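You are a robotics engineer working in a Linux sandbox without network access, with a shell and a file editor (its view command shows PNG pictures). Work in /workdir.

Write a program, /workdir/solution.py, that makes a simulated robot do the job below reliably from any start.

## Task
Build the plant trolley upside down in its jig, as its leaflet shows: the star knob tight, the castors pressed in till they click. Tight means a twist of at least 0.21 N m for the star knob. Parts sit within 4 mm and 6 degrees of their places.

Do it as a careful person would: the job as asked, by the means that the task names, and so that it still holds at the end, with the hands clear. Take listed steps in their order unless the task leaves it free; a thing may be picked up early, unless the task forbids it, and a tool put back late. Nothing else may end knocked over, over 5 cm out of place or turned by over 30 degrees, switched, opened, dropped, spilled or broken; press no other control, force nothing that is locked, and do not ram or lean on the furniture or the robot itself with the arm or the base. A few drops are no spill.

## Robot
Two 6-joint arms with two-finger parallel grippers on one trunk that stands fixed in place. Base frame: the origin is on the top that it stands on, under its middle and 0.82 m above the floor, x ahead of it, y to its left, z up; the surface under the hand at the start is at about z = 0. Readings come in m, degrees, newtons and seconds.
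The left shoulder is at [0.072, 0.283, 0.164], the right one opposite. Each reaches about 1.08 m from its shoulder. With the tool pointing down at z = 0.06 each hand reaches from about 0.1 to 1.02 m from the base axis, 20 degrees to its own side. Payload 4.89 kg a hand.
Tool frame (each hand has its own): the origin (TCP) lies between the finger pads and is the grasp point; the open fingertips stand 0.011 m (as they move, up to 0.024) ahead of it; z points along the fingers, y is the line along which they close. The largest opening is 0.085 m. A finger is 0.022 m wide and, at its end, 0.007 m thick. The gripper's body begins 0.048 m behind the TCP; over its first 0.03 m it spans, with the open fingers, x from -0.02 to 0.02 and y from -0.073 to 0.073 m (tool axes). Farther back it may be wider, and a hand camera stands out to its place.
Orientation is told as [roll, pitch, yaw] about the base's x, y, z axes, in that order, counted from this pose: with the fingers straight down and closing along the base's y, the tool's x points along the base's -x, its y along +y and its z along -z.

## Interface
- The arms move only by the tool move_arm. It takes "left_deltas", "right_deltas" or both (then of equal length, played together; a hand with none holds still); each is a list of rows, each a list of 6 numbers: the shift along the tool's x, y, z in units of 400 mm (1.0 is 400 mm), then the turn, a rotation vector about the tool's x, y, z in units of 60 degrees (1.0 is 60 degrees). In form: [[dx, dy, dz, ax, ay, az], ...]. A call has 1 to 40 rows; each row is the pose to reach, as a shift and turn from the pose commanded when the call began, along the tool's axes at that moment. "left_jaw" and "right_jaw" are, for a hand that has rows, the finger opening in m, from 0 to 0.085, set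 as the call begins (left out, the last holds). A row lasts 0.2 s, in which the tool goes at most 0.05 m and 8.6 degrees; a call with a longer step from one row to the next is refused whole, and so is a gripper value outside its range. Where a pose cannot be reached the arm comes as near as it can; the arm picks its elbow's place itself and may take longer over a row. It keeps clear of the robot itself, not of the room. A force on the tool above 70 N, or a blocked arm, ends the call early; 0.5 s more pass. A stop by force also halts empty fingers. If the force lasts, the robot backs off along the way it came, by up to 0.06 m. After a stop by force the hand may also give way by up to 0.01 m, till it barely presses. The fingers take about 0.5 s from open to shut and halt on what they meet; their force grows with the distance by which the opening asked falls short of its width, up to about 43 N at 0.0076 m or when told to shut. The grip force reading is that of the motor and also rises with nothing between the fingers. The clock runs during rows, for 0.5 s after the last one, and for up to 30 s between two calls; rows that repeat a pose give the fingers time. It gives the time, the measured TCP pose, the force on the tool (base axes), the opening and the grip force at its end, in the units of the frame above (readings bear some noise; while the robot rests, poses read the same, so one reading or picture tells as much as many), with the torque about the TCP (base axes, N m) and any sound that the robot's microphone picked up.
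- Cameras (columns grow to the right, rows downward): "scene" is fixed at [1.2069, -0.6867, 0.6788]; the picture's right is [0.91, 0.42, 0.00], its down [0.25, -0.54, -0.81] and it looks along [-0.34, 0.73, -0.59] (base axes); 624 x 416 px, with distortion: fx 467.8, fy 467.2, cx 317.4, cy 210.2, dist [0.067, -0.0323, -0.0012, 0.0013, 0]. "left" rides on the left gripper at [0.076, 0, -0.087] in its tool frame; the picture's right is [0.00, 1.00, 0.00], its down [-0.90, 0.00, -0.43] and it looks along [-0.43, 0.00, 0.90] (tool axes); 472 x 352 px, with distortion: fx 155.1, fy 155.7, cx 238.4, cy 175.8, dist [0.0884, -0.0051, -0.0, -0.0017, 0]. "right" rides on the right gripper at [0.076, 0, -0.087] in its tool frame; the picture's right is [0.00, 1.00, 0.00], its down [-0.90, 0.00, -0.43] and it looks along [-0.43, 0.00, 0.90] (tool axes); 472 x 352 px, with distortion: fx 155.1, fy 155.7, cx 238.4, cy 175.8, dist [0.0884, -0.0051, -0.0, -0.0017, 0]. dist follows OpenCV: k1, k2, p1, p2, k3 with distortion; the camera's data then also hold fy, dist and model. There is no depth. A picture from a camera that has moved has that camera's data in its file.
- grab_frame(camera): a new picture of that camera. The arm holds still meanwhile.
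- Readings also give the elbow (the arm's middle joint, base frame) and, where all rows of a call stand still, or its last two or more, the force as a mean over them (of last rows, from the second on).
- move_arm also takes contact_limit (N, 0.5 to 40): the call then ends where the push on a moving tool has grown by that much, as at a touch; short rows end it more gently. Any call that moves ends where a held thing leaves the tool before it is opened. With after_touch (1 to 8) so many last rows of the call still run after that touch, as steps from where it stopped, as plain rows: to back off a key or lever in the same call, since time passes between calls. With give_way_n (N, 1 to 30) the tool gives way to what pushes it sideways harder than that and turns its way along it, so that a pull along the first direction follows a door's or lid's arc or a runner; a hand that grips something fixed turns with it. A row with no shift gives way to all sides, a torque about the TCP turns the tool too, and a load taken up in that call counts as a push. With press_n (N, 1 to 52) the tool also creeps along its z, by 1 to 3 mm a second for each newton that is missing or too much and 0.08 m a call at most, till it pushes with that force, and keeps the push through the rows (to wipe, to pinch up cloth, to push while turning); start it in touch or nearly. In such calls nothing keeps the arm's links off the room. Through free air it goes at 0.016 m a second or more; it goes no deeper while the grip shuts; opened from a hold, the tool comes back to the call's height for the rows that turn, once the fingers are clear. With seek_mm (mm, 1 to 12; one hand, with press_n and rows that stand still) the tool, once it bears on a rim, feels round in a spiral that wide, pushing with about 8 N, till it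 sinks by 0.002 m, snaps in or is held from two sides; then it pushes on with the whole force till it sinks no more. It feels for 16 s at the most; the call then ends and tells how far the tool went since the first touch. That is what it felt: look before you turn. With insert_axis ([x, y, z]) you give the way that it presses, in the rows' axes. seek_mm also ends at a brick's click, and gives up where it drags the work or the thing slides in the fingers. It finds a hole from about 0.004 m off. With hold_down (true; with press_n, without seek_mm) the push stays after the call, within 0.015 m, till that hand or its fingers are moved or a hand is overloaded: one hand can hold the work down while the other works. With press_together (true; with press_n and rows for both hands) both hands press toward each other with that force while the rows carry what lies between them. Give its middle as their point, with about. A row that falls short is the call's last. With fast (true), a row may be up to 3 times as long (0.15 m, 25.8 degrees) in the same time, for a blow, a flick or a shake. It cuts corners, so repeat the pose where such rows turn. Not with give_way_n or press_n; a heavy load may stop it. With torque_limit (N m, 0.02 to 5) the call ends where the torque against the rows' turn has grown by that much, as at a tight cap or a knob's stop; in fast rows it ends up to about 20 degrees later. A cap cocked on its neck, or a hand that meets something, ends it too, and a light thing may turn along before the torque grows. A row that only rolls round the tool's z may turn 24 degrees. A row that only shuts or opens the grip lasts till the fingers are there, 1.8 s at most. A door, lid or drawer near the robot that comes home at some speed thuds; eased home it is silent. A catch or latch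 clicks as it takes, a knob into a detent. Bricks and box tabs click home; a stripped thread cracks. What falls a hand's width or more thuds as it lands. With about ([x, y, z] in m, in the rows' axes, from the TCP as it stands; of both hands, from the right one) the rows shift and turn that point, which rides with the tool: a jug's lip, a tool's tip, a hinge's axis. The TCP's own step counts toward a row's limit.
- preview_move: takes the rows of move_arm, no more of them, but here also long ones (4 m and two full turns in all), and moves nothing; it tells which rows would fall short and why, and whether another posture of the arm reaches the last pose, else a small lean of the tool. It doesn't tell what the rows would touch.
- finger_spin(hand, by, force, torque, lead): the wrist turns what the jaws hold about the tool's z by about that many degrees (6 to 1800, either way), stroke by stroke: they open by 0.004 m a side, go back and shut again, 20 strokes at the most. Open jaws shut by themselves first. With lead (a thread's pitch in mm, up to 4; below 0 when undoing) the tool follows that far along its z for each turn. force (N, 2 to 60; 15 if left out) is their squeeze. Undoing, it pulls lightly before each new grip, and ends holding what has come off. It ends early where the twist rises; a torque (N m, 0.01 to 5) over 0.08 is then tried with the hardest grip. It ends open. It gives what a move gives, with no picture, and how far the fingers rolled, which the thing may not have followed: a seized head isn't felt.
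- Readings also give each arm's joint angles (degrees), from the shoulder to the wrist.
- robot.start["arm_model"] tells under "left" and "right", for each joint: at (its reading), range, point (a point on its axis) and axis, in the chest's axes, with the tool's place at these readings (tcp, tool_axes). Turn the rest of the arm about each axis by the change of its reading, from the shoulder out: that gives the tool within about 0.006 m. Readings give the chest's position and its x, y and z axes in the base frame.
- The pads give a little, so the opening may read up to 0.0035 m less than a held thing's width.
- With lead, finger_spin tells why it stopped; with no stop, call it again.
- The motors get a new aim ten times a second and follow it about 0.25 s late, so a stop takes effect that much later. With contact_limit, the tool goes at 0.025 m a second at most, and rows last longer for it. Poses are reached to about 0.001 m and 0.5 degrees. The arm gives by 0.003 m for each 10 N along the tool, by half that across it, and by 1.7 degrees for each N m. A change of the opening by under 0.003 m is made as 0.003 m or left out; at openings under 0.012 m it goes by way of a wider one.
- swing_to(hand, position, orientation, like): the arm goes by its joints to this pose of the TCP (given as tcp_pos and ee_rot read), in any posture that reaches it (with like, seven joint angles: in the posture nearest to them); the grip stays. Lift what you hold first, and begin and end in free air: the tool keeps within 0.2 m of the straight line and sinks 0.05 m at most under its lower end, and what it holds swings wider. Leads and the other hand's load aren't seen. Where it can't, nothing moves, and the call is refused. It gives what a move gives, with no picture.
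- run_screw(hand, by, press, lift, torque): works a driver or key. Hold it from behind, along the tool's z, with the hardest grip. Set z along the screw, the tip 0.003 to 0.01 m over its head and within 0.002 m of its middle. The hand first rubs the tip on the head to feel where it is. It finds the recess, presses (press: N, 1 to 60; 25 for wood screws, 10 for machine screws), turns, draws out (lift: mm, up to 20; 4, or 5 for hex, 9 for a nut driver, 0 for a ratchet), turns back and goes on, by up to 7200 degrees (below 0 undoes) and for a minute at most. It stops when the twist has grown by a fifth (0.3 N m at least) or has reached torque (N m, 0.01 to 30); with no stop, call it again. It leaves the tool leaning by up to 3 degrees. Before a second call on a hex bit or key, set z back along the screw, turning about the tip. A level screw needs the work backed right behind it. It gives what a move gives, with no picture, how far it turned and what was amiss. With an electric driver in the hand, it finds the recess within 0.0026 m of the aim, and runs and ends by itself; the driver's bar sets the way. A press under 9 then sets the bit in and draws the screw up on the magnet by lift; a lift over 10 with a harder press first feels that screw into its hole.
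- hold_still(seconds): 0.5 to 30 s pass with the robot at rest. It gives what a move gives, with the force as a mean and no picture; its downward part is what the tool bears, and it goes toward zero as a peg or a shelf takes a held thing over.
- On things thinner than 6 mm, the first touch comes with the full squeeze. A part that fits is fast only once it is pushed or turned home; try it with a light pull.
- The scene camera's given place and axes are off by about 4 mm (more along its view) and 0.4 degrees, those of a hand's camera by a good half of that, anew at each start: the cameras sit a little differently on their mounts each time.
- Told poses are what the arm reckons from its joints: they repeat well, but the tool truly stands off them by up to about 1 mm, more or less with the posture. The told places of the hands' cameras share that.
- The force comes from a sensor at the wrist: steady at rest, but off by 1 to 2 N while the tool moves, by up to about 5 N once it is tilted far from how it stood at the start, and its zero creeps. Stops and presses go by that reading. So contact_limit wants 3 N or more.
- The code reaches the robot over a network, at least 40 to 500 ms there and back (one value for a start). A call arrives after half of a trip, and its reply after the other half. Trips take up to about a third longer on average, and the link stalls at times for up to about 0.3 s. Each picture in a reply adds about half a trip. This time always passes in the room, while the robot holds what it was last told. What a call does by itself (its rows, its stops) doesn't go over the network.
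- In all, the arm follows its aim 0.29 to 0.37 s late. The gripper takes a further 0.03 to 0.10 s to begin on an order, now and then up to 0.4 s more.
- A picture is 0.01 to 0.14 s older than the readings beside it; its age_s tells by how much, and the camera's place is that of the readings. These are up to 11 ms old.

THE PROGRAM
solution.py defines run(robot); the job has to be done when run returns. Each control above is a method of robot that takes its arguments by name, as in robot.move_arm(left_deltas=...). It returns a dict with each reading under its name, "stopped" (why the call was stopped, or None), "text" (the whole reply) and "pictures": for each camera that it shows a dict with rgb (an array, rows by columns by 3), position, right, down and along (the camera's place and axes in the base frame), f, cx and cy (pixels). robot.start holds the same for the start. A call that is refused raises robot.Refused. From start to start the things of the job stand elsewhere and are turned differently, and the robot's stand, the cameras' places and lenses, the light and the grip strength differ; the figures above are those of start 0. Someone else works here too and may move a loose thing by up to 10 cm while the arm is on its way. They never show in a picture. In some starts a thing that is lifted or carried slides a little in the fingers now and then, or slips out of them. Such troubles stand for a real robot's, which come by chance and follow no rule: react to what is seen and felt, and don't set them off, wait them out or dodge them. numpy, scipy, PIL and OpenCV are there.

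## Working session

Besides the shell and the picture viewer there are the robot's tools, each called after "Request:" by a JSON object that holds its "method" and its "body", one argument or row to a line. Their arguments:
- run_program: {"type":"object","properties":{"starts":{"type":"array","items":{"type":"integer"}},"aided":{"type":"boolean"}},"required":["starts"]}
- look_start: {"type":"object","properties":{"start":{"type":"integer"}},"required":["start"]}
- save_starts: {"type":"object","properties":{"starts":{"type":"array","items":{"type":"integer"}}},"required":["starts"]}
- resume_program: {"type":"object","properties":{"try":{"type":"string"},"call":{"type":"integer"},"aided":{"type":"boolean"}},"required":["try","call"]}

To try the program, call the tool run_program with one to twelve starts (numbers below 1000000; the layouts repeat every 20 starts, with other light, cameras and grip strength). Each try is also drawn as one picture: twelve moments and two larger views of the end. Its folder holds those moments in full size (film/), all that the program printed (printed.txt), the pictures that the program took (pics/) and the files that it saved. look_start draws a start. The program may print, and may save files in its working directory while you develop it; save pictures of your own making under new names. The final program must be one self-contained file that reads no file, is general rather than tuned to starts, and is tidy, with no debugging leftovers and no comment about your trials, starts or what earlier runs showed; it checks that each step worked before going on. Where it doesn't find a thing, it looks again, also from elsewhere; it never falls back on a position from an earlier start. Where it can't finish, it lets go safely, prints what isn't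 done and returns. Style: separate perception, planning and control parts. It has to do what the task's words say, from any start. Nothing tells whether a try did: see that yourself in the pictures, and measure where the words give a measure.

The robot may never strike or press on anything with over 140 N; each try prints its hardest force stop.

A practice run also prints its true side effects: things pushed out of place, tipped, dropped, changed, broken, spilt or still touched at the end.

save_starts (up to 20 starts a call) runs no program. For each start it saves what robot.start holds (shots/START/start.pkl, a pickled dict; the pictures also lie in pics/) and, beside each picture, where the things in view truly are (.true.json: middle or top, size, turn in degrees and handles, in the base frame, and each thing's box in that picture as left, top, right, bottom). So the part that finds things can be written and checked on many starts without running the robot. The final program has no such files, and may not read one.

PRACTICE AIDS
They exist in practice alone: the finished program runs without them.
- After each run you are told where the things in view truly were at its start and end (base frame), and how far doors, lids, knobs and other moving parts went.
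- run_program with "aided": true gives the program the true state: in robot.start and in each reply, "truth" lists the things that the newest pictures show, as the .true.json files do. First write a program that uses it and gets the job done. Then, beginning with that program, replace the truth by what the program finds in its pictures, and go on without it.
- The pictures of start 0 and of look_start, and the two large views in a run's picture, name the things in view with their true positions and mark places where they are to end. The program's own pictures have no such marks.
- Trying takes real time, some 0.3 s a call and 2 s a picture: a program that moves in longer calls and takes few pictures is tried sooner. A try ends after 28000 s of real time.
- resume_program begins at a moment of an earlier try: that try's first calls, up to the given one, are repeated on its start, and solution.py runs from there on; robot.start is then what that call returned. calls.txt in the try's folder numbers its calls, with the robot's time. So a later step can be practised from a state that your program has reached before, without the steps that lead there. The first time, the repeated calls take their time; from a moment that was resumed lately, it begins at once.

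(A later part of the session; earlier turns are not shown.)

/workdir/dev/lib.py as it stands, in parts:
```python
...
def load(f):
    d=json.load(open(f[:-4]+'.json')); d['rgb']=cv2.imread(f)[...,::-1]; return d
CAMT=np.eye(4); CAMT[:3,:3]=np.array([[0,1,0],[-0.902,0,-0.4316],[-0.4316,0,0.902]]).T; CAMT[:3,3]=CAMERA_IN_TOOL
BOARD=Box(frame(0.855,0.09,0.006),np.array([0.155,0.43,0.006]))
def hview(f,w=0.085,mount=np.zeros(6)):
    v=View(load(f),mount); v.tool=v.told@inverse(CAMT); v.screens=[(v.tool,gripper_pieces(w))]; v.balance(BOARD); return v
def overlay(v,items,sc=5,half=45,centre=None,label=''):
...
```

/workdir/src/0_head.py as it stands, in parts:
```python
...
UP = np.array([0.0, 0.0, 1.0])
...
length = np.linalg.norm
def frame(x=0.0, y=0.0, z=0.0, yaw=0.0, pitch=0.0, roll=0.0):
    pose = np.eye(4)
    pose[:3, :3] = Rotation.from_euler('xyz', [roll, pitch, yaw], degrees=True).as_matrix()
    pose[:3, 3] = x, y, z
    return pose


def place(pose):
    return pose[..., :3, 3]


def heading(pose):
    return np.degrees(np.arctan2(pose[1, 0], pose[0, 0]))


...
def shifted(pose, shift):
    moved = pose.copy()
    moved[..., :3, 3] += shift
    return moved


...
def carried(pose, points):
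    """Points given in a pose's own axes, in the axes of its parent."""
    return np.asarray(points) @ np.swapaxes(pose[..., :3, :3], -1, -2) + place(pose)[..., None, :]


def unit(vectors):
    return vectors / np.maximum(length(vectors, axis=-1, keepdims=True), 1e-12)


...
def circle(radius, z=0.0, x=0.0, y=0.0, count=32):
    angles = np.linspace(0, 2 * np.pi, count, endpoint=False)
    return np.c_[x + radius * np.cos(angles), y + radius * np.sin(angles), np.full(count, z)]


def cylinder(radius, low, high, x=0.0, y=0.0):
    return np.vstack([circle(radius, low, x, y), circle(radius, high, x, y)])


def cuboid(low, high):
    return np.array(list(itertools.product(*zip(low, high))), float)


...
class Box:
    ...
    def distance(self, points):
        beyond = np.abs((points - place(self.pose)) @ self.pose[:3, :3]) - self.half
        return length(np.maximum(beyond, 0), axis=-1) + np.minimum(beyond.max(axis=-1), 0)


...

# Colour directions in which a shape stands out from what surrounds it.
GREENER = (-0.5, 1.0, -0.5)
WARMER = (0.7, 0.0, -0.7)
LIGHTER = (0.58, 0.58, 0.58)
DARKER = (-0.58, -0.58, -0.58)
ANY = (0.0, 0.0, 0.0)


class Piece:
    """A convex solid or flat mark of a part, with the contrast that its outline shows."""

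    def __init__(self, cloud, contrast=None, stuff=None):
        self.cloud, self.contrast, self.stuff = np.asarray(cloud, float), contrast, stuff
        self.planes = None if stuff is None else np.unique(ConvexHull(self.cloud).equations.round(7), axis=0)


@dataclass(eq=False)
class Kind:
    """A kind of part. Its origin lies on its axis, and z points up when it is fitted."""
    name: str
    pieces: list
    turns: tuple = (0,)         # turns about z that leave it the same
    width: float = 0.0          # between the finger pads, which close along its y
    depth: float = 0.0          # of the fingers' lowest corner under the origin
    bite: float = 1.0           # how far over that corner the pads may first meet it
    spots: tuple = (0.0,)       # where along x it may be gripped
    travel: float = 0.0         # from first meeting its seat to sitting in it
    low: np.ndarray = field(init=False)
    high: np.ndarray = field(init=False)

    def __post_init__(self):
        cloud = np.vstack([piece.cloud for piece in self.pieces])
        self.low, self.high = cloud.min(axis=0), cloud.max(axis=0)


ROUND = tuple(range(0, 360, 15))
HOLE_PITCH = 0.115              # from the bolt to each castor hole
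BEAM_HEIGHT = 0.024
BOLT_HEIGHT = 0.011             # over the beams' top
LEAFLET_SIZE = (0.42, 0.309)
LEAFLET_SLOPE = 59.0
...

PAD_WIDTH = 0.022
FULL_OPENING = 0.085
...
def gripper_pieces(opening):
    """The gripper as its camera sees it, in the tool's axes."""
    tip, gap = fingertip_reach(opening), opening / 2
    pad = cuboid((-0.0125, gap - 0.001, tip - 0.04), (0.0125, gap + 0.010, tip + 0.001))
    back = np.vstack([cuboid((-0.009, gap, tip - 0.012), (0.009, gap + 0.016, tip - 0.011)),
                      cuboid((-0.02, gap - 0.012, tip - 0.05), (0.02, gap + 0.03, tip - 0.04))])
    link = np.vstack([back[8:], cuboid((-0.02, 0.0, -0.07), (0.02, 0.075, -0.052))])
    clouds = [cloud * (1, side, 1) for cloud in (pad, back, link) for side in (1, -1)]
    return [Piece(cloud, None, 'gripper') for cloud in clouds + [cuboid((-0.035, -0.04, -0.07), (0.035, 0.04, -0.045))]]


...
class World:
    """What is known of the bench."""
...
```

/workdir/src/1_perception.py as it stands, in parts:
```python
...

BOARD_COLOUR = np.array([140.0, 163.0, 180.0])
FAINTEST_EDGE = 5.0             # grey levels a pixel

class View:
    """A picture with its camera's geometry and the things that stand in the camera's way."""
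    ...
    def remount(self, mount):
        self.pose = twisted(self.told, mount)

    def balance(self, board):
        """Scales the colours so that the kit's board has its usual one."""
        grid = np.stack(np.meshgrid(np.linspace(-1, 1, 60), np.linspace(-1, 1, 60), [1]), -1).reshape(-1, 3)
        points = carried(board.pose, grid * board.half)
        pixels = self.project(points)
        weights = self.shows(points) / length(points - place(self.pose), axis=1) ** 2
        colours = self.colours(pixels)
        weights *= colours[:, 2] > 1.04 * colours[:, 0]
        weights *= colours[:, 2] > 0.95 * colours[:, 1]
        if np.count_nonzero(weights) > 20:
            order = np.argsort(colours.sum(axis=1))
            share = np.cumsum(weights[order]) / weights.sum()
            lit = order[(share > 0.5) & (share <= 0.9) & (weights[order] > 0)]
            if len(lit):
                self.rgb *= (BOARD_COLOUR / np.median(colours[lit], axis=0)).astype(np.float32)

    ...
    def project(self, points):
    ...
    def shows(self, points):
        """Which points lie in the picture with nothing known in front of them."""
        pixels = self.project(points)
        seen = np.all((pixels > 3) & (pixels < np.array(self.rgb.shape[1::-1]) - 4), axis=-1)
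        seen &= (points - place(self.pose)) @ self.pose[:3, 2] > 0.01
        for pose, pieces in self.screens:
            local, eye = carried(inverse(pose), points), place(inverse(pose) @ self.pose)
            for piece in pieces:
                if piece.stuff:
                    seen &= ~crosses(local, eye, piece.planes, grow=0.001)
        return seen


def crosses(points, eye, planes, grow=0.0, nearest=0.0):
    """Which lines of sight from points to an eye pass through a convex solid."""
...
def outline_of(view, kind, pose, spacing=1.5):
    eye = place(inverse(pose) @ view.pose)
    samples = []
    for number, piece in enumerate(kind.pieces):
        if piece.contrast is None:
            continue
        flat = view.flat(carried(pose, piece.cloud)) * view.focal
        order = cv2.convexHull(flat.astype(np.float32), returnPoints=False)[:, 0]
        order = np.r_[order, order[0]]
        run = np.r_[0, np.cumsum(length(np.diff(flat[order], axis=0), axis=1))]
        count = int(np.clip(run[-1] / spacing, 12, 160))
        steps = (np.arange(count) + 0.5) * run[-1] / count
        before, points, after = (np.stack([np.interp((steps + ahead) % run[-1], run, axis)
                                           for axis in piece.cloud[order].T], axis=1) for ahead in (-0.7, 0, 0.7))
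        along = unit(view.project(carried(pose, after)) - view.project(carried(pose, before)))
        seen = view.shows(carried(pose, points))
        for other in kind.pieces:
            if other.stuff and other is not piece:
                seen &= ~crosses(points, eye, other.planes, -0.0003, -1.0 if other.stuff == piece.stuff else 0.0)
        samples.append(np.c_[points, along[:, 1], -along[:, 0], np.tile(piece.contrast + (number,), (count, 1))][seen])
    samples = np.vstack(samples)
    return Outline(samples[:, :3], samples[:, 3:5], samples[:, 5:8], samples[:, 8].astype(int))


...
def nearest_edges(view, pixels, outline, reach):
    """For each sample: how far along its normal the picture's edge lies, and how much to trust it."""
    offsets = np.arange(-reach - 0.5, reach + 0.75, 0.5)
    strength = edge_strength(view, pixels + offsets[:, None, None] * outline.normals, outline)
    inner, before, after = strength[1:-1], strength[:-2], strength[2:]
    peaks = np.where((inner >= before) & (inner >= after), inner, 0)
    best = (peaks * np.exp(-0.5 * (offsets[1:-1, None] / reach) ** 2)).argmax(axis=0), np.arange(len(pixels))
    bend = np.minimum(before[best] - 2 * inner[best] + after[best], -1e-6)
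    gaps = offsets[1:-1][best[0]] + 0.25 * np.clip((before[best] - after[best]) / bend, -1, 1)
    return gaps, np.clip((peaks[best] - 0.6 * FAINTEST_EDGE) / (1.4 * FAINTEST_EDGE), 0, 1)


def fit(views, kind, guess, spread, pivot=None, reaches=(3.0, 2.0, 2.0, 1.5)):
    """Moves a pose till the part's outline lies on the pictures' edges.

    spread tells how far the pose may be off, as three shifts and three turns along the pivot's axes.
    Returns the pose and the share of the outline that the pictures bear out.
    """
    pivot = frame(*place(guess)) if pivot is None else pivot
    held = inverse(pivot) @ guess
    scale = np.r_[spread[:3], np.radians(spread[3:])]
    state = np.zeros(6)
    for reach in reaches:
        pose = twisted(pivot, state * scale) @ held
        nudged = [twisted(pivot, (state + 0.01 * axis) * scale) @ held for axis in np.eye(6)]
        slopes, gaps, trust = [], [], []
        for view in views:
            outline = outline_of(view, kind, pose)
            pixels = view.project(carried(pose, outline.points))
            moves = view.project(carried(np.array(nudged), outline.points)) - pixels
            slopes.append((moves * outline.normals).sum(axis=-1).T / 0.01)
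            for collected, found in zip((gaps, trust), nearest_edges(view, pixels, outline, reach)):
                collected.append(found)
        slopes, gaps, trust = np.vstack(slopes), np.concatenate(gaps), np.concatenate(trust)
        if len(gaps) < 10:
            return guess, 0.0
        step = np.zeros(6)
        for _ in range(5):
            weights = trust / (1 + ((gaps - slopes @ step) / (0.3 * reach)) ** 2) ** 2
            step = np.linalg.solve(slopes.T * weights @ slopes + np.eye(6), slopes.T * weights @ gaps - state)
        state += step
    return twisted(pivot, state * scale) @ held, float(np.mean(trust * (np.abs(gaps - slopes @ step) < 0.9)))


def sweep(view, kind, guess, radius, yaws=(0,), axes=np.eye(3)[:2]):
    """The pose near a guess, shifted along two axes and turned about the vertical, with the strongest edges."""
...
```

View /tmp/m.png

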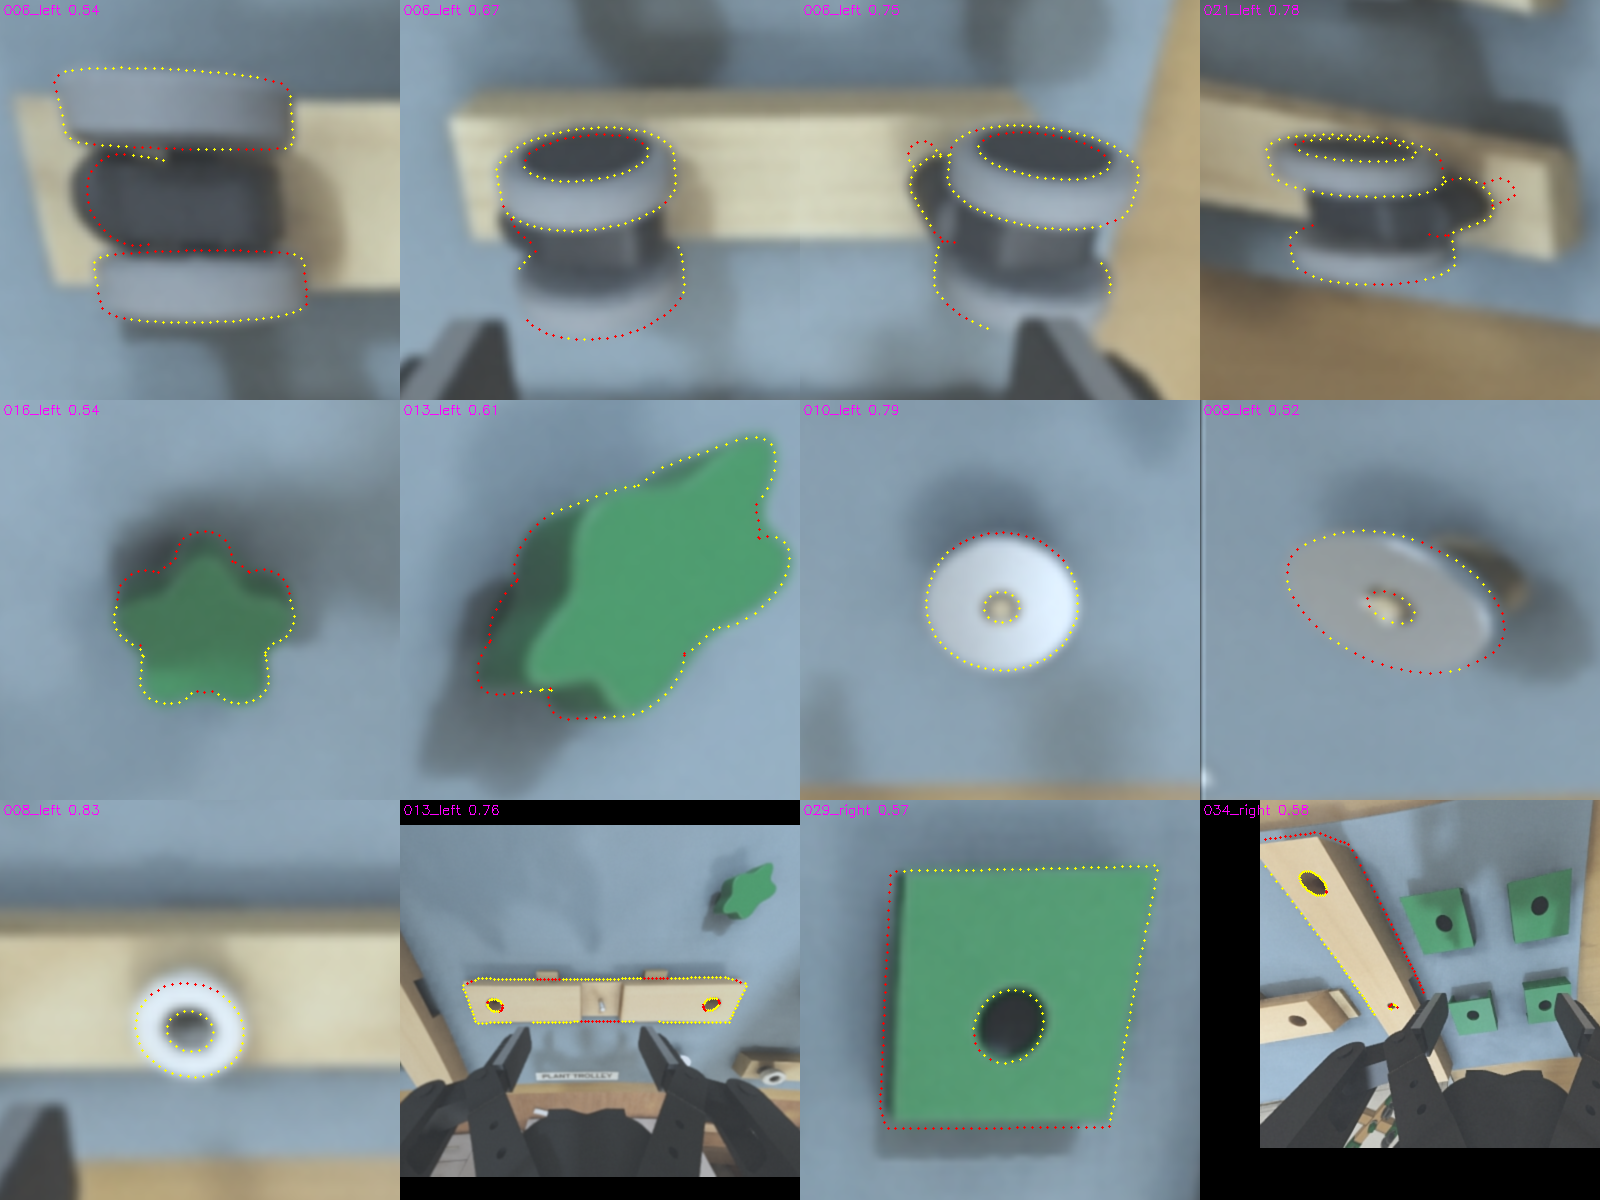

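```bash
cd /workdir; python3 - <<'EOF'
import re
h=open('src/0_head.py').read()
a=h.index('# Colour directions'); b=h.index('PAD_WIDTH =')
h=h[:a]+'''# Colour directions in which a shape stands out from what surrounds it.
GREENER = (-0.5, 1.0, -0.5)
REDDER = (0.9, 0.2, -0.4)
LIGHTER = (0.58, 0.58, 0.58)
DARKER = (-0.58, -0.58, -0.58)
ANY = (0.0, 0.0, 0.0)


class Piece:
    """A convex solid or a flat mark of a part: its stuff, and the contrast that its outline shows."""

    def __init__(self, cloud, stuff=None, contrast=None):
        self.cloud, self.stuff, self.contrast = np.asarray(cloud, float), stuff, contrast
        self.solid = np.linalg.matrix_rank(self.cloud - self.cloud[0], 1e-6) == 3
        self.planes = np.unique(ConvexHull(self.cloud).equations.round(7), axis=0) if self.solid else None


@dataclass(eq=False)
class Kind:
    """A kind of part. Its origin lies on its axis, and z points up when it is fitted."""
    name: str
    pieces: list
    turns: tuple = (0,)         # turns about z that leave it the same
    count: int = 1
    stands: float = 0.0         # height of the origin over the board as the kit is laid out
    rings: tuple = ()           # radii and colours that it shows from above
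    width: float = 0.0          # between the finger pads, which close along its y
    depth: float = 0.0          # of the fingers' lowest corner under the origin
    bite: float = 1.0           # how far over that corner the pads may first meet it
    spots: tuple = (0.0,)       # where along x it may be gripped
    travel: float = 0.0         # from first meeting its seat to sitting in it
    low: np.ndarray = field(init=False)
    high: np.ndarray = field(init=False)

    def __post_init__(self):
        cloud = np.vstack([piece.cloud for piece in self.pieces])
        self.low, self.high = cloud.min(axis=0), cloud.max(axis=0)


ROUND = tuple(range(0, 360, 15))
BOARD_THICKNESS = 0.012
BEAM_HEIGHT = 0.024
BOLT_HEIGHT = 0.011             # over the beams' top
HOLE_PITCH = 0.115              # from the bolt to each castor hole
HOLE_RADIUS = 0.0077
LEAFLET_WIDTH, LEAFLET_HEIGHT, LEAFLET_SLOPE = 0.42, 0.309, 59.0
BLUE, GREEN, WOOD = (140, 163, 180), (75, 145, 100), (220, 190, 150)
WHITE, GREY, DARK = (225, 230, 240), (170, 170, 175), (60, 62, 68)


def slab(low, high, stuff, contrast):
    """A block, known by its top face."""
    block = cuboid(low, high)
    return [Piece(block, stuff), Piece(block[block[:, 2] == high[2]], stuff, contrast)]


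def beam_pieces():
    holes = [Piece(circle(HOLE_RADIUS, x=x), None, DARKER) for x in (-HOLE_PITCH, HOLE_PITCH)]
    return holes + slab((-0.14, -0.022, -BEAM_HEIGHT), (0.14, 0.022, 0), 'wood', REDDER)


def knob_pieces():
    lobes = [cylinder(0.0055, -0.010, 0, x, y) for x, y, _ in circle(0.012, count=5)]
    core = [cylinder(0.0125, -0.010, 0), cylinder(0.008, -0.021, -0.010)]
    return [Piece(cloud, 'green', GREENER) for cloud in lobes + core]


def castor_pieces():
    pieces = [Piece(cylinder(0.008, 0, 0.02), 'dark', DARKER),
              Piece(cuboid((0, -0.007, 0.008), (0.032, 0.007, 0.032)), 'dark'),
              Piece(cylinder(0.004, -0.020, 0), 'steel')]
    for roll in (90, -90):
        axle = frame(x=0.014, z=0.0265, roll=roll)
        tyre = np.vstack([cylinder(0.020, 0.0105, 0.018), cylinder(0.019, 0.0095, 0.019)])
        pieces += [Piece(carried(axle, tyre), 'tyre', ANY), Piece(carried(axle, circle(0.014, 0.019)), 'dark', DARKER)]
    return pieces


LEAFLET = Kind('leaflet', [Piece(carried(frame(pitch=LEAFLET_SLOPE), cuboid(
    (-LEAFLET_HEIGHT, -LEAFLET_WIDTH / 2, 0), (0, LEAFLET_WIDTH / 2, 0))[::2]), None, ANY)])
HOLE = Kind('hole', [Piece(circle(HOLE_RADIUS), None, DARKER)], ROUND,
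            stands=BEAM_HEIGHT, rings=((0.0075, DARK), (0.016, WOOD)))
STUDDED_BEAM = Kind('studded beam', beam_pieces(), (0, 180), stands=BEAM_HEIGHT)
CROSS_BEAM = Kind('cross beam', beam_pieces() + [Piece(circle(0.004), None, DARKER)], (0, 180), stands=BEAM_HEIGHT,
                  width=0.044, depth=0.019, spots=(-0.047, 0.047), travel=BEAM_HEIGHT)
WASHER = Kind('washer', [Piece(cylinder(0.015, -0.003, 0), 'steel'), Piece(circle(0.015), 'steel', ANY),
                         Piece(circle(0.0035), None, ANY)], ROUND,
              stands=0.015, rings=((0.015, GREY), (0.024, BLUE)),
              width=0.030, depth=0.0058, bite=0.0028, travel=BOLT_HEIGHT)
KNOB = Kind('star knob', knob_pieces(), tuple(range(0, 360, 72)),
            stands=0.021, rings=((0.016, GREEN), (0.028, BLUE)), width=0.033, depth=0.012, travel=0.008)
GUARD = Kind('end guard', slab((-0.022, -0.0255, -0.018), (0.0295, 0.0255, 0), 'green', GREENER)
             + [Piece(circle(HOLE_RADIUS), None, DARKER)], count=4,
             stands=0.018, rings=((0.0075, DARK), (0.026, GREEN), (0.036, BLUE)),
             width=0.051, depth=0.012, bite=0.005, spots=(0.003, -0.006), travel=0.015)
SOCKET = Kind('socket', [Piece(cylinder(0.011, -0.006, 0), 'white'), Piece(cylinder(0.007, -0.026, -0.006), 'white'),
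                         Piece(circle(0.011), 'white', LIGHTER), Piece(circle(0.0047), None, DARKER)], ROUND, count=4,
              stands=0.028, rings=((0.0047, DARK), (0.011, WHITE), (0.014, WOOD)),
              width=0.022, depth=0.0075, bite=0.0025, travel=0.020)
CASTOR = Kind('castor', castor_pieces(), count=4, stands=0.0235, rings=((0.012, DARK), (0.03, GREY)),
              width=0.038, depth=-0.014, spots=(0.009,), travel=0.020)
LOOSE_KINDS = (CROSS_BEAM, WASHER, KNOB, GUARD, SOCKET, CASTOR)

'''+h[b:]
h=h.replace("Piece(cloud, None, 'gripper')","Piece(cloud)")
open('src/0_head.py','w').write(h)
p=open('src/1_perception.py').read()
p=p.replace("BOARD_COLOUR = np.array([140.0, 163.0, 180.0])\n","").replace("(BOARD_COLOUR / np","(BLUE / np")
p=p.replace("if piece.stuff:\n","if piece.solid:\n").replace("if other.stuff and other is not piece:","if other.solid and other is not piece:")
p=p.replace("seen &= ~crosses(points, eye, other.planes, -0.0003, -1.0 if other.stuff == piece.stuff else 0.0)",
 "blends = piece.solid and other.stuff == piece.stuff\n                seen &= ~crosses(points, eye, other.planes, -0.0003, -1.0 if blends else 0.0)")
p=p.replace("""    inner, before, after = strength""","""    strength *= 200 / (view.colours(pixels).mean(axis=-1) + 50)
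    inner, before, after = strength""")
p=p.replace("slopes, gaps, trust = [], [], []","slopes, gaps, trust, tinted = [], [], [], []")
p=p.replace("""            for collected, found in zip((gaps, trust), nearest_edges(view, pixels, outline, reach)):
                collected.append(found)
        slopes, gaps, trust = np.vstack(slopes), np.concatenate(gaps), np.concatenate(trust)
""","""            found = nearest_edges(view, pixels, outline, reach)
            gaps.append(found[0])
            trust.append(found[1])
            tinted.append(right_stuff(view, kind, pixels, outline))
        slopes, gaps, trust, tinted = (np.concatenate(values) for values in (slopes, gaps, trust, tinted))
""")
p=p.replace("float(np.mean(trust * (np.abs(gaps - slopes @ step) < 0.9)))","float(np.mean(trust * tinted * (np.abs(gaps - slopes @ step) < 0.9)))")
p=p.replace("def fit(views","""def looks_like(stuff, colours):
    red, green, blue = np.moveaxis(colours, -1, 0)
    light = (red + green + blue) / 3 + 1
    warm, verdant = (red - blue) / light, (green - (red + blue) / 2) / light
    plain = (verdant < 0.12) & (warm < 0.2)
    return {'green': verdant > 0.15,
            'wood': (warm > 0.1) & (verdant < 0.15),
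            'white': (verdant < 0.12) & (warm < 0.3) & (light > 125),
            'steel': plain,
            'tyre': plain & (light > 55),
            'dark': plain & (light < 110),
            'paper': (warm > -0.08) & (warm < 0.3) & (np.abs(verdant) < 0.08) & (light > 95),
            None: light > 0}[stuff]


def right_stuff(view, kind, pixels, outline):
    \"\"\"Which samples have their piece's colour just inside the outline.\"\"\"
    colours = view.colours(pixels - 2.0 * outline.normals)
    right = np.zeros(len(pixels), bool)
    for number in np.unique(outline.owners):
        own = outline.owners == number
        right[own] = looks_like(kind.pieces[number].stuff, colours[own])
    return right


def fit(views""")
p+='''

def top_view(view, pose, half, pitch):
    """The picture laid onto a level rectangle, with the points that its pixels stand for."""
    xs, ys = (np.arange(-extent, extent, pitch) for extent in half[:2])
    grid = np.stack(np.meshgrid(xs, ys, [0.0], indexing='ij'), axis=-1)[:, :, 0]
    points = carried(pose, grid.reshape(-1, 3)).reshape(grid.shape)
    return view.colours(view.project(points)), points


def find_board(view):
    """The kit's board: the largest cool-coloured patch on the table ahead, or None."""
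    pitch = 0.004
    image, points = top_view(view, frame(0.7, 0, BOARD_THICKNESS / 2), (0.55, 0.85), pitch)
    seen = view.shows(points.reshape(-1, 3)).reshape(points.shape[:2])
    cool = cv2.GaussianBlur((image[..., 2] - image[..., 0]) / (image.mean(axis=-1) + 1), (0, 0), 1.0)
    best, board = 0.0, None
    for level in np.arange(-0.1, 0.25, 0.025):
        mask = cv2.morphologyEx((seen & (cool > level)).astype(np.uint8), cv2.MORPH_OPEN, np.ones((3, 3)))
        for contour in cv2.findContours(mask, cv2.RETR_EXTERNAL, cv2.CHAIN_APPROX_SIMPLE)[0]:
            if cv2.contourArea(contour) * pitch ** 2 < 0.1:
                continue
            corners = points[contour[:, 0, 1], contour[:, 0, 0], :2].astype(np.float32)
            middle, size, angle = cv2.minAreaRect(corners)
            quarters = round(angle / 90)
            half = np.r_[np.roll(size, quarters) / 2, BOARD_THICKNESS / 2]
            box = Box(frame(*middle, BOARD_THICKNESS / 2, yaw=angle - 90 * quarters), half)
            beyond = box.distance(points)
            inside, rim = seen & (beyond < 0), seen & (beyond > 0.003) & (beyond < 0.012)
            score = np.mean(mask[inside]) * np.mean(cool[rim] < -0.25)
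            if score > best:
                best, board = score, box
    return board if best > 0.3 else None


def find_leaflet(view, board):
    """The leaflet's stand behind the board, as a thin box, or None."""
    sheet = LEAFLET.pieces[0].cloud
    square = np.stack(np.meshgrid(np.linspace(-1.1, 1.1, 12), np.linspace(-1.1, 1.1, 12)), axis=-1).reshape(-1, 2)
    square = np.vstack([square, square * 0.86])
    square = square[np.abs(square).max(axis=1) > 0.93]
    inside = np.abs(square).max(axis=1) < 1
    probes = sheet.mean(axis=0) + square @ np.array([sheet[1] - sheet[0], sheet[2] - sheet[0]]) / 2
    paper = cv2.GaussianBlur(np.dstack([looks_like('paper', view.rgb)] * 3).astype(np.float32), (0, 0), 2.0)
    shifts = np.array(list(itertools.product(np.arange(-0.2, 0.01, 0.01), np.arange(-0.4, 0.4, 0.01), [0.0])))
    back = carried(board.pose, shifts - board.half * (1, 0, 1))
    best, pose = 0.0, None
    for yaw in heading(board.pose) + np.arange(-9, 10, 3):
        found = view.colours(view.project(carried(frame(yaw=yaw), probes) + back[:, None]), paper)[..., 0]
        score = found[:, inside].mean(axis=1) - found[:, ~inside].mean(axis=1)
        if score.max() > best:
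            best, pose = score.max(), frame(*back[score.argmax()], yaw=yaw)
    if best < 0.25:
        return None
    pose, _ = fit([view], LEAFLET, pose, (0.02, 0.02, 0, 0, 0, 3), reaches=(6.0, 4.0, 3.0, 2.0))
    return Box.around(pose @ frame(pitch=LEAFLET_SLOPE),
                      (-LEAFLET_HEIGHT, -LEAFLET_WIDTH / 2, -0.004), (0, LEAFLET_WIDTH / 2, 0))


def likely_spots(view, kind, world, height, most):
    """Points over the board around which the picture shows something like the kind's rings."""
    pitch = 0.002
    level = shifted(world.board.pose, UP * (world.board.half[2] + height))
    image, points = top_view(view, level, world.board.half + 0.06, pitch)
    reach = int(kind.rings[-1][0] / pitch)
    radii = np.hypot(*np.mgrid[-reach:reach + 1, -reach:reach + 1]) * pitch
    template = np.empty(radii.shape + (3,), np.float32)
    template[:] = kind.rings[-1][1]
    for radius, colour in kind.rings[::-1]:
        template[radii <= radius] = colour
    likeness = cv2.matchTemplate(image, template, cv2.TM_CCOEFF_NORMED)
    peaks = (likeness > 0.35) & (likeness == cv2.dilate(likeness, np.ones((13, 13))))
    spots = points[reach:-reach, reach:-reach][peaks][np.argsort(-likeness[peaks])]
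    sight = unit(place(view.pose) - spots)
    return spots[view.shows(spots) & (sight[:, 2] > 0.6)][:most]


LEVEL_SPREAD = (0.005, 0.005, 0, 0, 0, 6)
LEAST_MATCH = 0.5


def recognise(view, kind, guess, radius):
    """The part standing upright near a guess, turned any way, and how well the picture bears it out."""
    centre = (kind.low + kind.high) / 2 * (1, 1, 0) if kind is CASTOR else np.zeros(3)
    span = 1 if kind.turns is ROUND else 360 // len(kind.turns)
    tries = []
    for yaw in range(0, span, 12):
        pose = frame(*place(guess), yaw=yaw) @ frame(*-centre)
        tries.append(fit([view], kind, sweep(view, kind, pose, radius), LEVEL_SPREAD, reaches=(2.5, 1.5)))
    return fit([view], kind, max(tries, key=lambda found: found[1])[0], LEVEL_SPREAD)


def find_parts(view, kind, world):
    """All upright parts of a kind that a picture shows, as (pose, match)."""
    if kind in (CROSS_BEAM, STUDDED_BEAM):
        holes = likely_spots(view, HOLE, world, kind.stands, 12)
        guesses = [frame(*(a + b) / 2, yaw=np.degrees(np.arctan2(*(b - a)[1::-1])))
                   for a, b in itertools.combinations(holes, 2) if abs(length(a - b) - 2 * HOLE_PITCH) < 0.012]
        found = [fit([view], kind, sweep(view, kind, guess, 0.004), LEVEL_SPREAD) for guess in guesses]
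    else:
        top = kind.stands + kind.high[2] * 0.7
        spots = likely_spots(view, kind, world, top, kind.count + 4)
        found = [recognise(view, kind, frame(*spot[:2], world.floor + kind.stands), 0.008) for spot in spots]
    return [(pose, match) for pose, match in found if match > LEAST_MATCH]


def calibrate(views, marks):
    """How a hand's camera truly sits on its mount, from round marks that it saw from several sides."""
    mount = np.zeros(6)
    spread = np.r_[[0.003] * 3, [np.radians(0.25)] * 3]
    points = np.array([place(pose) for _, pose in marks])
    for radius in (0.008, 0.002):
        sightings = []
        for view, (number, (kind, _)) in itertools.product(views, enumerate(marks)):
            view.remount(mount)
            guess = frame(*points[number])
            around = carried(guess, circle(0.02, count=8))
            if view.shows(around).all() and unit(place(view.pose) - points[number])[2] > 0.7:
                pose, match = fit([view], kind, sweep(view, kind, guess, radius), LEVEL_SPREAD)
                if match > 0.65:
                    sightings.append((view, number, view.project(place(pose))))

        def misses(values):
            moved = points + np.c_[values[6:].reshape(-1, 2), np.zeros(len(points))] * 0.01
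            errors = [values]
            for view, number, pixel in sightings:
                view.remount(values[:6] * spread)
                errors.append((view.project(moved[number]) - pixel) / 0.3)
            return np.concatenate(errors)

        solved = least_squares(misses, np.r_[mount / spread, np.zeros(2 * len(points))], loss='soft_l1', f_scale=1.5)
        mount = solved.x[:6] * spread
        points[:, :2] += solved.x[6:].reshape(-1, 2) * 0.01
    for view in views:
        view.remount(mount)
    return mount, len(sightings), float(np.median(np.abs(solved.fun[len(solved.x):])) * 0.3 if sightings else np.inf)
'''
open('src/1_perception.py','w').write(p)
EOF
cat > dev/p2.py <<'EOF'
from lib import *
import time
for n in range(20):
    st=pickle.load(open(f'/workdir/shots/{n}/start.pkl','rb'))
    v=View(st['pictures']['scene']); t=time.time(); b=find_board(v)
    if b is None: print(n,'no board'); continue
    v.balance(b); l=find_leaflet(v,b)
    tr=[x for f in glob.glob(f'/workdir/shots/{n}/pics/*.true.json') for x in json.load(open(f))['things'] if 'leaf' in x['name']]
    s=''
    if l is not None:
        bot=carried(l.pose,[[l.half[0],0,l.half[2]]])[0]
        s='%s yaw %.1f'%(np.round(bot,3),heading(l.pose))+(' err %s %.1f'%(np.round((bot[:2]-np.array(tr[0]['centre'][:2])-[0.0965,0])*1000),heading(l.pose)-tr[0]['yaw']+90) if tr else '')
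    print(n,np.round(place(b.pose)[:2],3),np.round(b.half[:2],3),round(heading(b.pose),1),s,'%.1f'%(time.time()-t))
EOF
cat > dev/p3.py <<'EOF'
from lib import *
import time
P='/workdir/runs/003_start0/pics/'
W=World(BOARD,None)
for f in ['003_left','006_left','021_left','029_right','032_right']:
    v=hview(P+f+'.png')
    for k in (STUDDED_BEAM,)+LOOSE_KINDS:
        t=time.time(); r=find_parts(v,k,W)
        print(f,k.name,'%.1f'%(time.time()-t),[(np.round(place(p)[:2],4).tolist(),round(heading(p)),round(m,2)) for p,m in r])
vs=[hview(f) for f in sorted(glob.glob(P+'0[0-2][1-9]_left.png'))]
marks=[(HOLE,frame(0.855,0.205,0.036)),(HOLE,frame(0.855,-0.025,0.036))]+[(SOCKET,frame(0.955,0.305+0.06*k,0.04)) for k in range(4)]+[(WASHER,frame(0.95,0.2,0.027))]
m=calibrate(vs,marks); print(m[0][:3]*1000,np.degrees(m[0][3:]),m[1:],np.load('c0.npy'))
for k,g in marks:
    print(k.name,[np.round((place(fit([v],k,g,LEVEL_SPREAD)[0])-place(g))[:2]*1000,1).tolist() for v in vs if v.shows(carried(g,circle(0.02))).all()])
EOF
cd dev; python3 p2.py; python3 p3.py
```

```text
0 [0.848 0.142] [0.162 0.472] 0.0 [0.692 0.091 0.   ] yaw -0.2 0.2
1 [0.844 0.196] [0.154 0.314] 0.0 [0.682 0.132 0.   ] yaw -1.3 0.2
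2 [1.156 0.028] [0.09 0.47] 0.0 [0.862 0.152 0.   ] yaw -6.9 0.2
3 [0.578 0.252] [0.428 0.594] 0.0  0.2
4 [1.16 0.05] [0.086 0.468] 0.0 [0.973 0.425 0.   ] yaw 5.2 0.2
5 [0.842 0.206] [0.166 0.314] 0.9 [0.693 0.131 0.   ] yaw -0.7 0.2
6 [0.851 0.091] [0.162 0.433] 0.5 [0.699 0.095 0.   ] yaw -0.7 0.2
7 [0.848 0.07 ] [0.165 0.436] 0.3 [0.681 0.092 0.   ] yaw 0.3 0.2
8 [0.858 0.202] [0.154 0.313] 0.4 [0.702 0.052 0.   ] yaw -0.5 err [26.  6.] -0.5 0.2
9 [0.852 0.198] [0.154 0.316] 0.0 [0.689 0.111 0.   ] yaw -2.0 err [15. -1.] -0.0 0.2
10 [0.866 0.194] [0.156 0.32 ] 0.0 [0.683 0.068 0.   ] yaw 0.9 0.2
11 [0.86 0.08] [0.154 0.434] 0.0 [0.702 0.082 0.   ] yaw 1.6 0.2
12 [0.813 0.176] [0.191 0.319] 0.4 [0.646 0.008 0.   ] yaw 2.3 0.1
13 [0.848 0.2  ] [0.158 0.318] 0.0 [0.696 0.095 0.   ] yaw 0.2 0.2
14 [0.838 0.204] [0.164 0.322] 0.0 [0.67  0.054 0.   ] yaw -2.0 err [-9. -4.] 1.0 0.2
15 [0.832 0.18 ] [0.17  0.318] 0.0 [0.687 0.105 0.   ] yaw -0.0 0.2
16 [0.85  0.192] [0.156 0.322] 0.0 [0.681 0.137 0.   ] yaw 3.7 0.2
17 [0.843 0.204] [0.161 0.317] -0.4 [0.686 0.09  0.   ] yaw -3.7 err [8. 3.] -0.7 0.2
18 [0.856 0.064] [0.157 0.446] -0.4 [0.67  0.088 0.   ] yaw 1.1 err [  2. -14.] 2.1 0.2
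19 [0.852 0.202] [0.17  0.316] 0.0 [0.616 0.085 0.   ] yaw 6.6 err [-73. -52.] 5.6 0.2
003_left studded beam 0.1 [([0.8549, 0.0904], 90, 0.86)]
003_left cross beam 0.1 [([0.8549, 0.0903], 90, 0.81)]
003_left washer 0.1 []
003_left star knob 0.5 [([0.7607, 0.1987], 22, 0.66)]
003_left end guard 1.2 []
003_left socket 0.1 [([0.9534, 0.4225], 0, 1.0), ([0.9527, 0.3627], 0, 1.0), ([0.9536, 0.3042], 0, 1.0)]
003_left castor 2.8 [([0.8398, 0.3684], -90, 0.88), ([0.7544, 0.3402], 91, 0.53), ([0.7552, 0.4539], 93, 0.62), ([0.8393, 0.482], -89, 0.89)]
006_left studded beam 0.0 []
006_left cross beam 0.0 []
006_left washer 0.1 []
006_left star knob 0.6 [([0.7615, 0.2015], 19, 0.61)]
006_left end guard 1.5 []
006_left socket 0.0 []
006_left castor 3.6 [([0.7564, 0.454], 88, 0.59), ([0.8405, 0.3414], 90, 0.68)]
021_left studded beam 0.1 [([0.8522, 0.0893], 90, 0.83)]
021_left cross beam 0.1 [([0.8522, 0.0894], 90, 0.84)]
021_left washer 0.1 [([0.9464, 0.1974], 0, 1.0)]
021_left star knob 0.6 [([0.7567, 0.1971], 21, 0.75)]
021_left end guard 1.3 []
021_left socket 0.1 []
021_left castor 3.0 [([0.7523, 0.4806], -90, 0.96)]
029_right studded beam 0.1 []
029_right cross beam 0.1 []
029_right washer 0.0 []
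029_right star knob 0.6 []
029_right end guard 1.5 [([0.8201, -0.2932], -90, 0.68), ([0.8204, -0.2067], -180, 0.79), ([0.9196, -0.2929], 0, 0.78), ([0.9275, -0.2932], 179, 0.94), ([0.9274, -0.2068], 90, 0.86)]
029_right socket 0.1 []
029_right castor 2.8 []
032_right studded beam 0.0 []
032_right cross beam 0.0 []
032_right washer 0.0 []
032_right star knob 0.6 []
032_right end guard 0.9 [([0.9271, -0.2973], 180, 0.71), ([0.8247, -0.3008], 180, 0.52)]
032_right socket 0.1 []
032_right castor 1.7 []
[-1.3506 -0.8755 -3.7701] [-0.0953  0.0672  0.2826] (11, 0.07385124426272682) [-0.0005  0.0009 -0.003   0.0038 -0.0002  0.0026]
hole [[-0.7, -1.1], [-1.2, -1.7], [-1.0, -0.9], [-1.2, -1.1], [0.0, -0.5]]
hole [[-1.3, -3.3], [-1.5, -3.4], [-0.7, -3.0]]
socket [[-0.6, -2.2]]
socket [[-0.8, -2.5], [-0.3, -2.6]]
socket [[-0.2, -2.3], [-0.2, -2.3]]
socket []
washer [[-0.9, 0.0]]
```

```bash
cd /workdir; python3 - <<'EOF'
p=open('src/1_perception.py').read()
a=p.index('def find_board'); b=p.index('def likely_spots')
p=p[:a]+'''def find_sheet(view, likeness, sheet, spots, yaws, margin):
    """Where a flat rectangle has the most likeness just inside its edges and the least just outside."""
    corners = sheet.pieces[0].cloud
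    sides = np.array([corners[1] - corners[0], corners[2] - corners[0]]) / 2
    grid = np.array(list(itertools.product(np.linspace(-1, 1, 12), repeat=2)))
    border = grid[np.abs(grid).max(axis=1) == 1]
    inner, outer = (corners.mean(axis=0) + border * (1 + way * margin / length(sides, axis=1)) @ sides for way in (-1, 1))
    image = cv2.GaussianBlur(np.dstack([likeness] * 3).astype(np.float32), (0, 0), 1.5)
    image[[0, -1]] = image[:, [0, -1]] = 0.5
    best, pose = -np.inf, None
    for yaw in yaws:
        within, beyond = (view.colours(view.project(carried(frame(yaw=yaw), probes) + spots[:, None]), image)[..., 0]
                          for probes in (inner, outer))
        score = (within - beyond).mean(axis=1)
        if score.max() > best:
            best, pose = score.max(), frame(*spots[score.argmax()], yaw=yaw)
    if best < 0.25:
        return None
    return fit([view], sheet, pose, (0.01, 0.01, 0, 0, 0, 2), reaches=(5.0, 4.0, 3.0, 2.0))[0]


def find_board(view):
    """The kit's board, cool-coloured on the warm table, or None."""
    cool = (view.rgb[..., 2] - view.rgb[..., 0]) / (view.rgb.mean(axis=-1) + 1)
    spots = itertools.product(np.arange(0.4, 1.1, 0.015), np.arange(-0.4, 0.4, 0.015), [BOARD_THICKNESS])
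    pose = find_sheet(view, np.clip(1 + cool / 0.4, 0, 1), BOARD, np.array(list(spots)), range(-12, 13, 3), 0.015)
    return None if pose is None else Box.around(pose, BOARD.low - UP * BOARD_THICKNESS, BOARD.high)


def find_leaflet(view, board):
    """The leaflet that leans behind the board, as a thin box, or None."""
    shifts = np.array(list(itertools.product(np.arange(-0.2, 0.01, 0.01), np.arange(-0.4, 0.4, 0.01), [0.0])))
    spots = carried(board.pose, shifts - board.half * (1, 0, 1))
    yaws = heading(board.pose) + np.arange(-9, 10, 3)
    pose = find_sheet(view, looks_like('paper', view.rgb), LEAFLET, spots, yaws, 0.012)
    return None if pose is None else Box.around(pose @ frame(pitch=LEAFLET_SLOPE), (-LEAFLET_HEIGHT, -LEAFLET_WIDTH / 2, -0.004),
                                                (0, LEAFLET_WIDTH / 2, 0))


'''+p[b:]
p=p.replace("'paper': (warm > -0.08) & (warm < 0.3) & (np.abs(verdant) < 0.08) & (light > 95)","'paper': (warm > -0.08) & (warm < 0.3) & (np.abs(verdant) < 0.08) & (light > 80)")
open('src/1_perception.py','w').write(p)
h=open('src/0_head.py').read()
h=h.replace("LEAFLET = Kind(","BOARD = Kind('board', [Piece(cuboid((-0.155, -0.43, 0), (0.155, 0.43, 0))[::2], None, BLUER)])\nLEAFLET = Kind(")
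h=h.replace("LIGHTER = (","BLUER = (-0.7, 0.0, 0.7)\nLIGHTER = (")
open('src/0_head.py','w').write(h)
EOF
sed -i 's/^BOARD=Box/BRD=Box/; s/balance(BOARD)/balance(BRD)/' dev/lib.py; sed -i 's/World(BOARD/World(BRD/' dev/p3.py; cd dev; python3 p2.py
```

```text
0 [0.857 0.097] [0.155 0.43 ] -0.2 [0.692 0.091 0.   ] yaw -0.2 0.2
1 [0.85  0.087] [0.155 0.43 ] -0.2 [0.681 0.132 0.   ] yaw -1.3 0.2
2 [0.852 0.083] [0.155 0.43 ] 0.0 [0.684 0.066 0.   ] yaw 0.5 0.2
3 [0.849 0.089] [0.155 0.43 ] 0.3 [0.687 0.112 0.   ] yaw 0.3 0.2
4 [0.862 0.082] [0.155 0.43 ] -0.0 [0.699 0.115 0.   ] yaw 1.3 0.2
5 [0.856 0.094] [0.155 0.43 ] 0.2 [0.693 0.131 0.   ] yaw -0.5 0.2
6 [0.861 0.093] [0.155 0.43 ] 0.2 [0.699 0.095 0.   ] yaw -0.7 0.2
7 [0.862 0.08 ] [0.155 0.43 ] 0.2 [0.681 0.092 0.   ] yaw 0.3 0.2
8 [0.864 0.091] [0.155 0.43 ] 0.3 [0.702 0.053 0.   ] yaw -0.4 err [26.  7.] -0.4 0.2
9 [0.857 0.088] [0.155 0.43 ] -0.1 [0.693 0.112 0.   ] yaw -1.6 err [20.  0.] 0.4 0.2
10 [0.869 0.079] [0.155 0.43 ] 0.3 [0.683 0.068 0.   ] yaw 1.0 0.2
11 [0.862 0.089] [0.155 0.43 ] 0.3 [0.702 0.082 0.   ] yaw 1.5 0.3
12 [0.858 0.079] [0.155 0.43 ] 0.5 [0.667 0.034 0.   ] yaw 1.4 0.2
13 [0.855 0.093] [0.155 0.43 ] -0.3 [0.696 0.095 0.   ] yaw 0.2 0.3
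14 [0.852 0.1  ] [0.155 0.43 ] -0.2 [0.678 0.059 0.   ] yaw -2.3 err [-1.  1.] 0.7 0.3
15 [0.853 0.06 ] [0.155 0.43 ] 0.0 [0.686 0.104 0.   ] yaw -0.1 0.3
16 [0.856 0.072] [0.155 0.43 ] -0.1 [0.687 0.141 0.   ] yaw 3.2 0.3
17 [0.852 0.095] [0.155 0.43 ] -0.4 [0.686 0.09  0.   ] yaw -3.7 err [8. 3.] -0.7 0.3
18 [0.861 0.083] [0.155 0.43 ] -0.1 [0.669 0.088 0.   ] yaw 1.2 err [  2. -14.] 2.2 0.3
19 [0.873 0.094] [0.155 0.43 ] 0.6 [0.71  0.143 0.   ] yaw 1.0 err [21.  6.] -0.0 0.3
```

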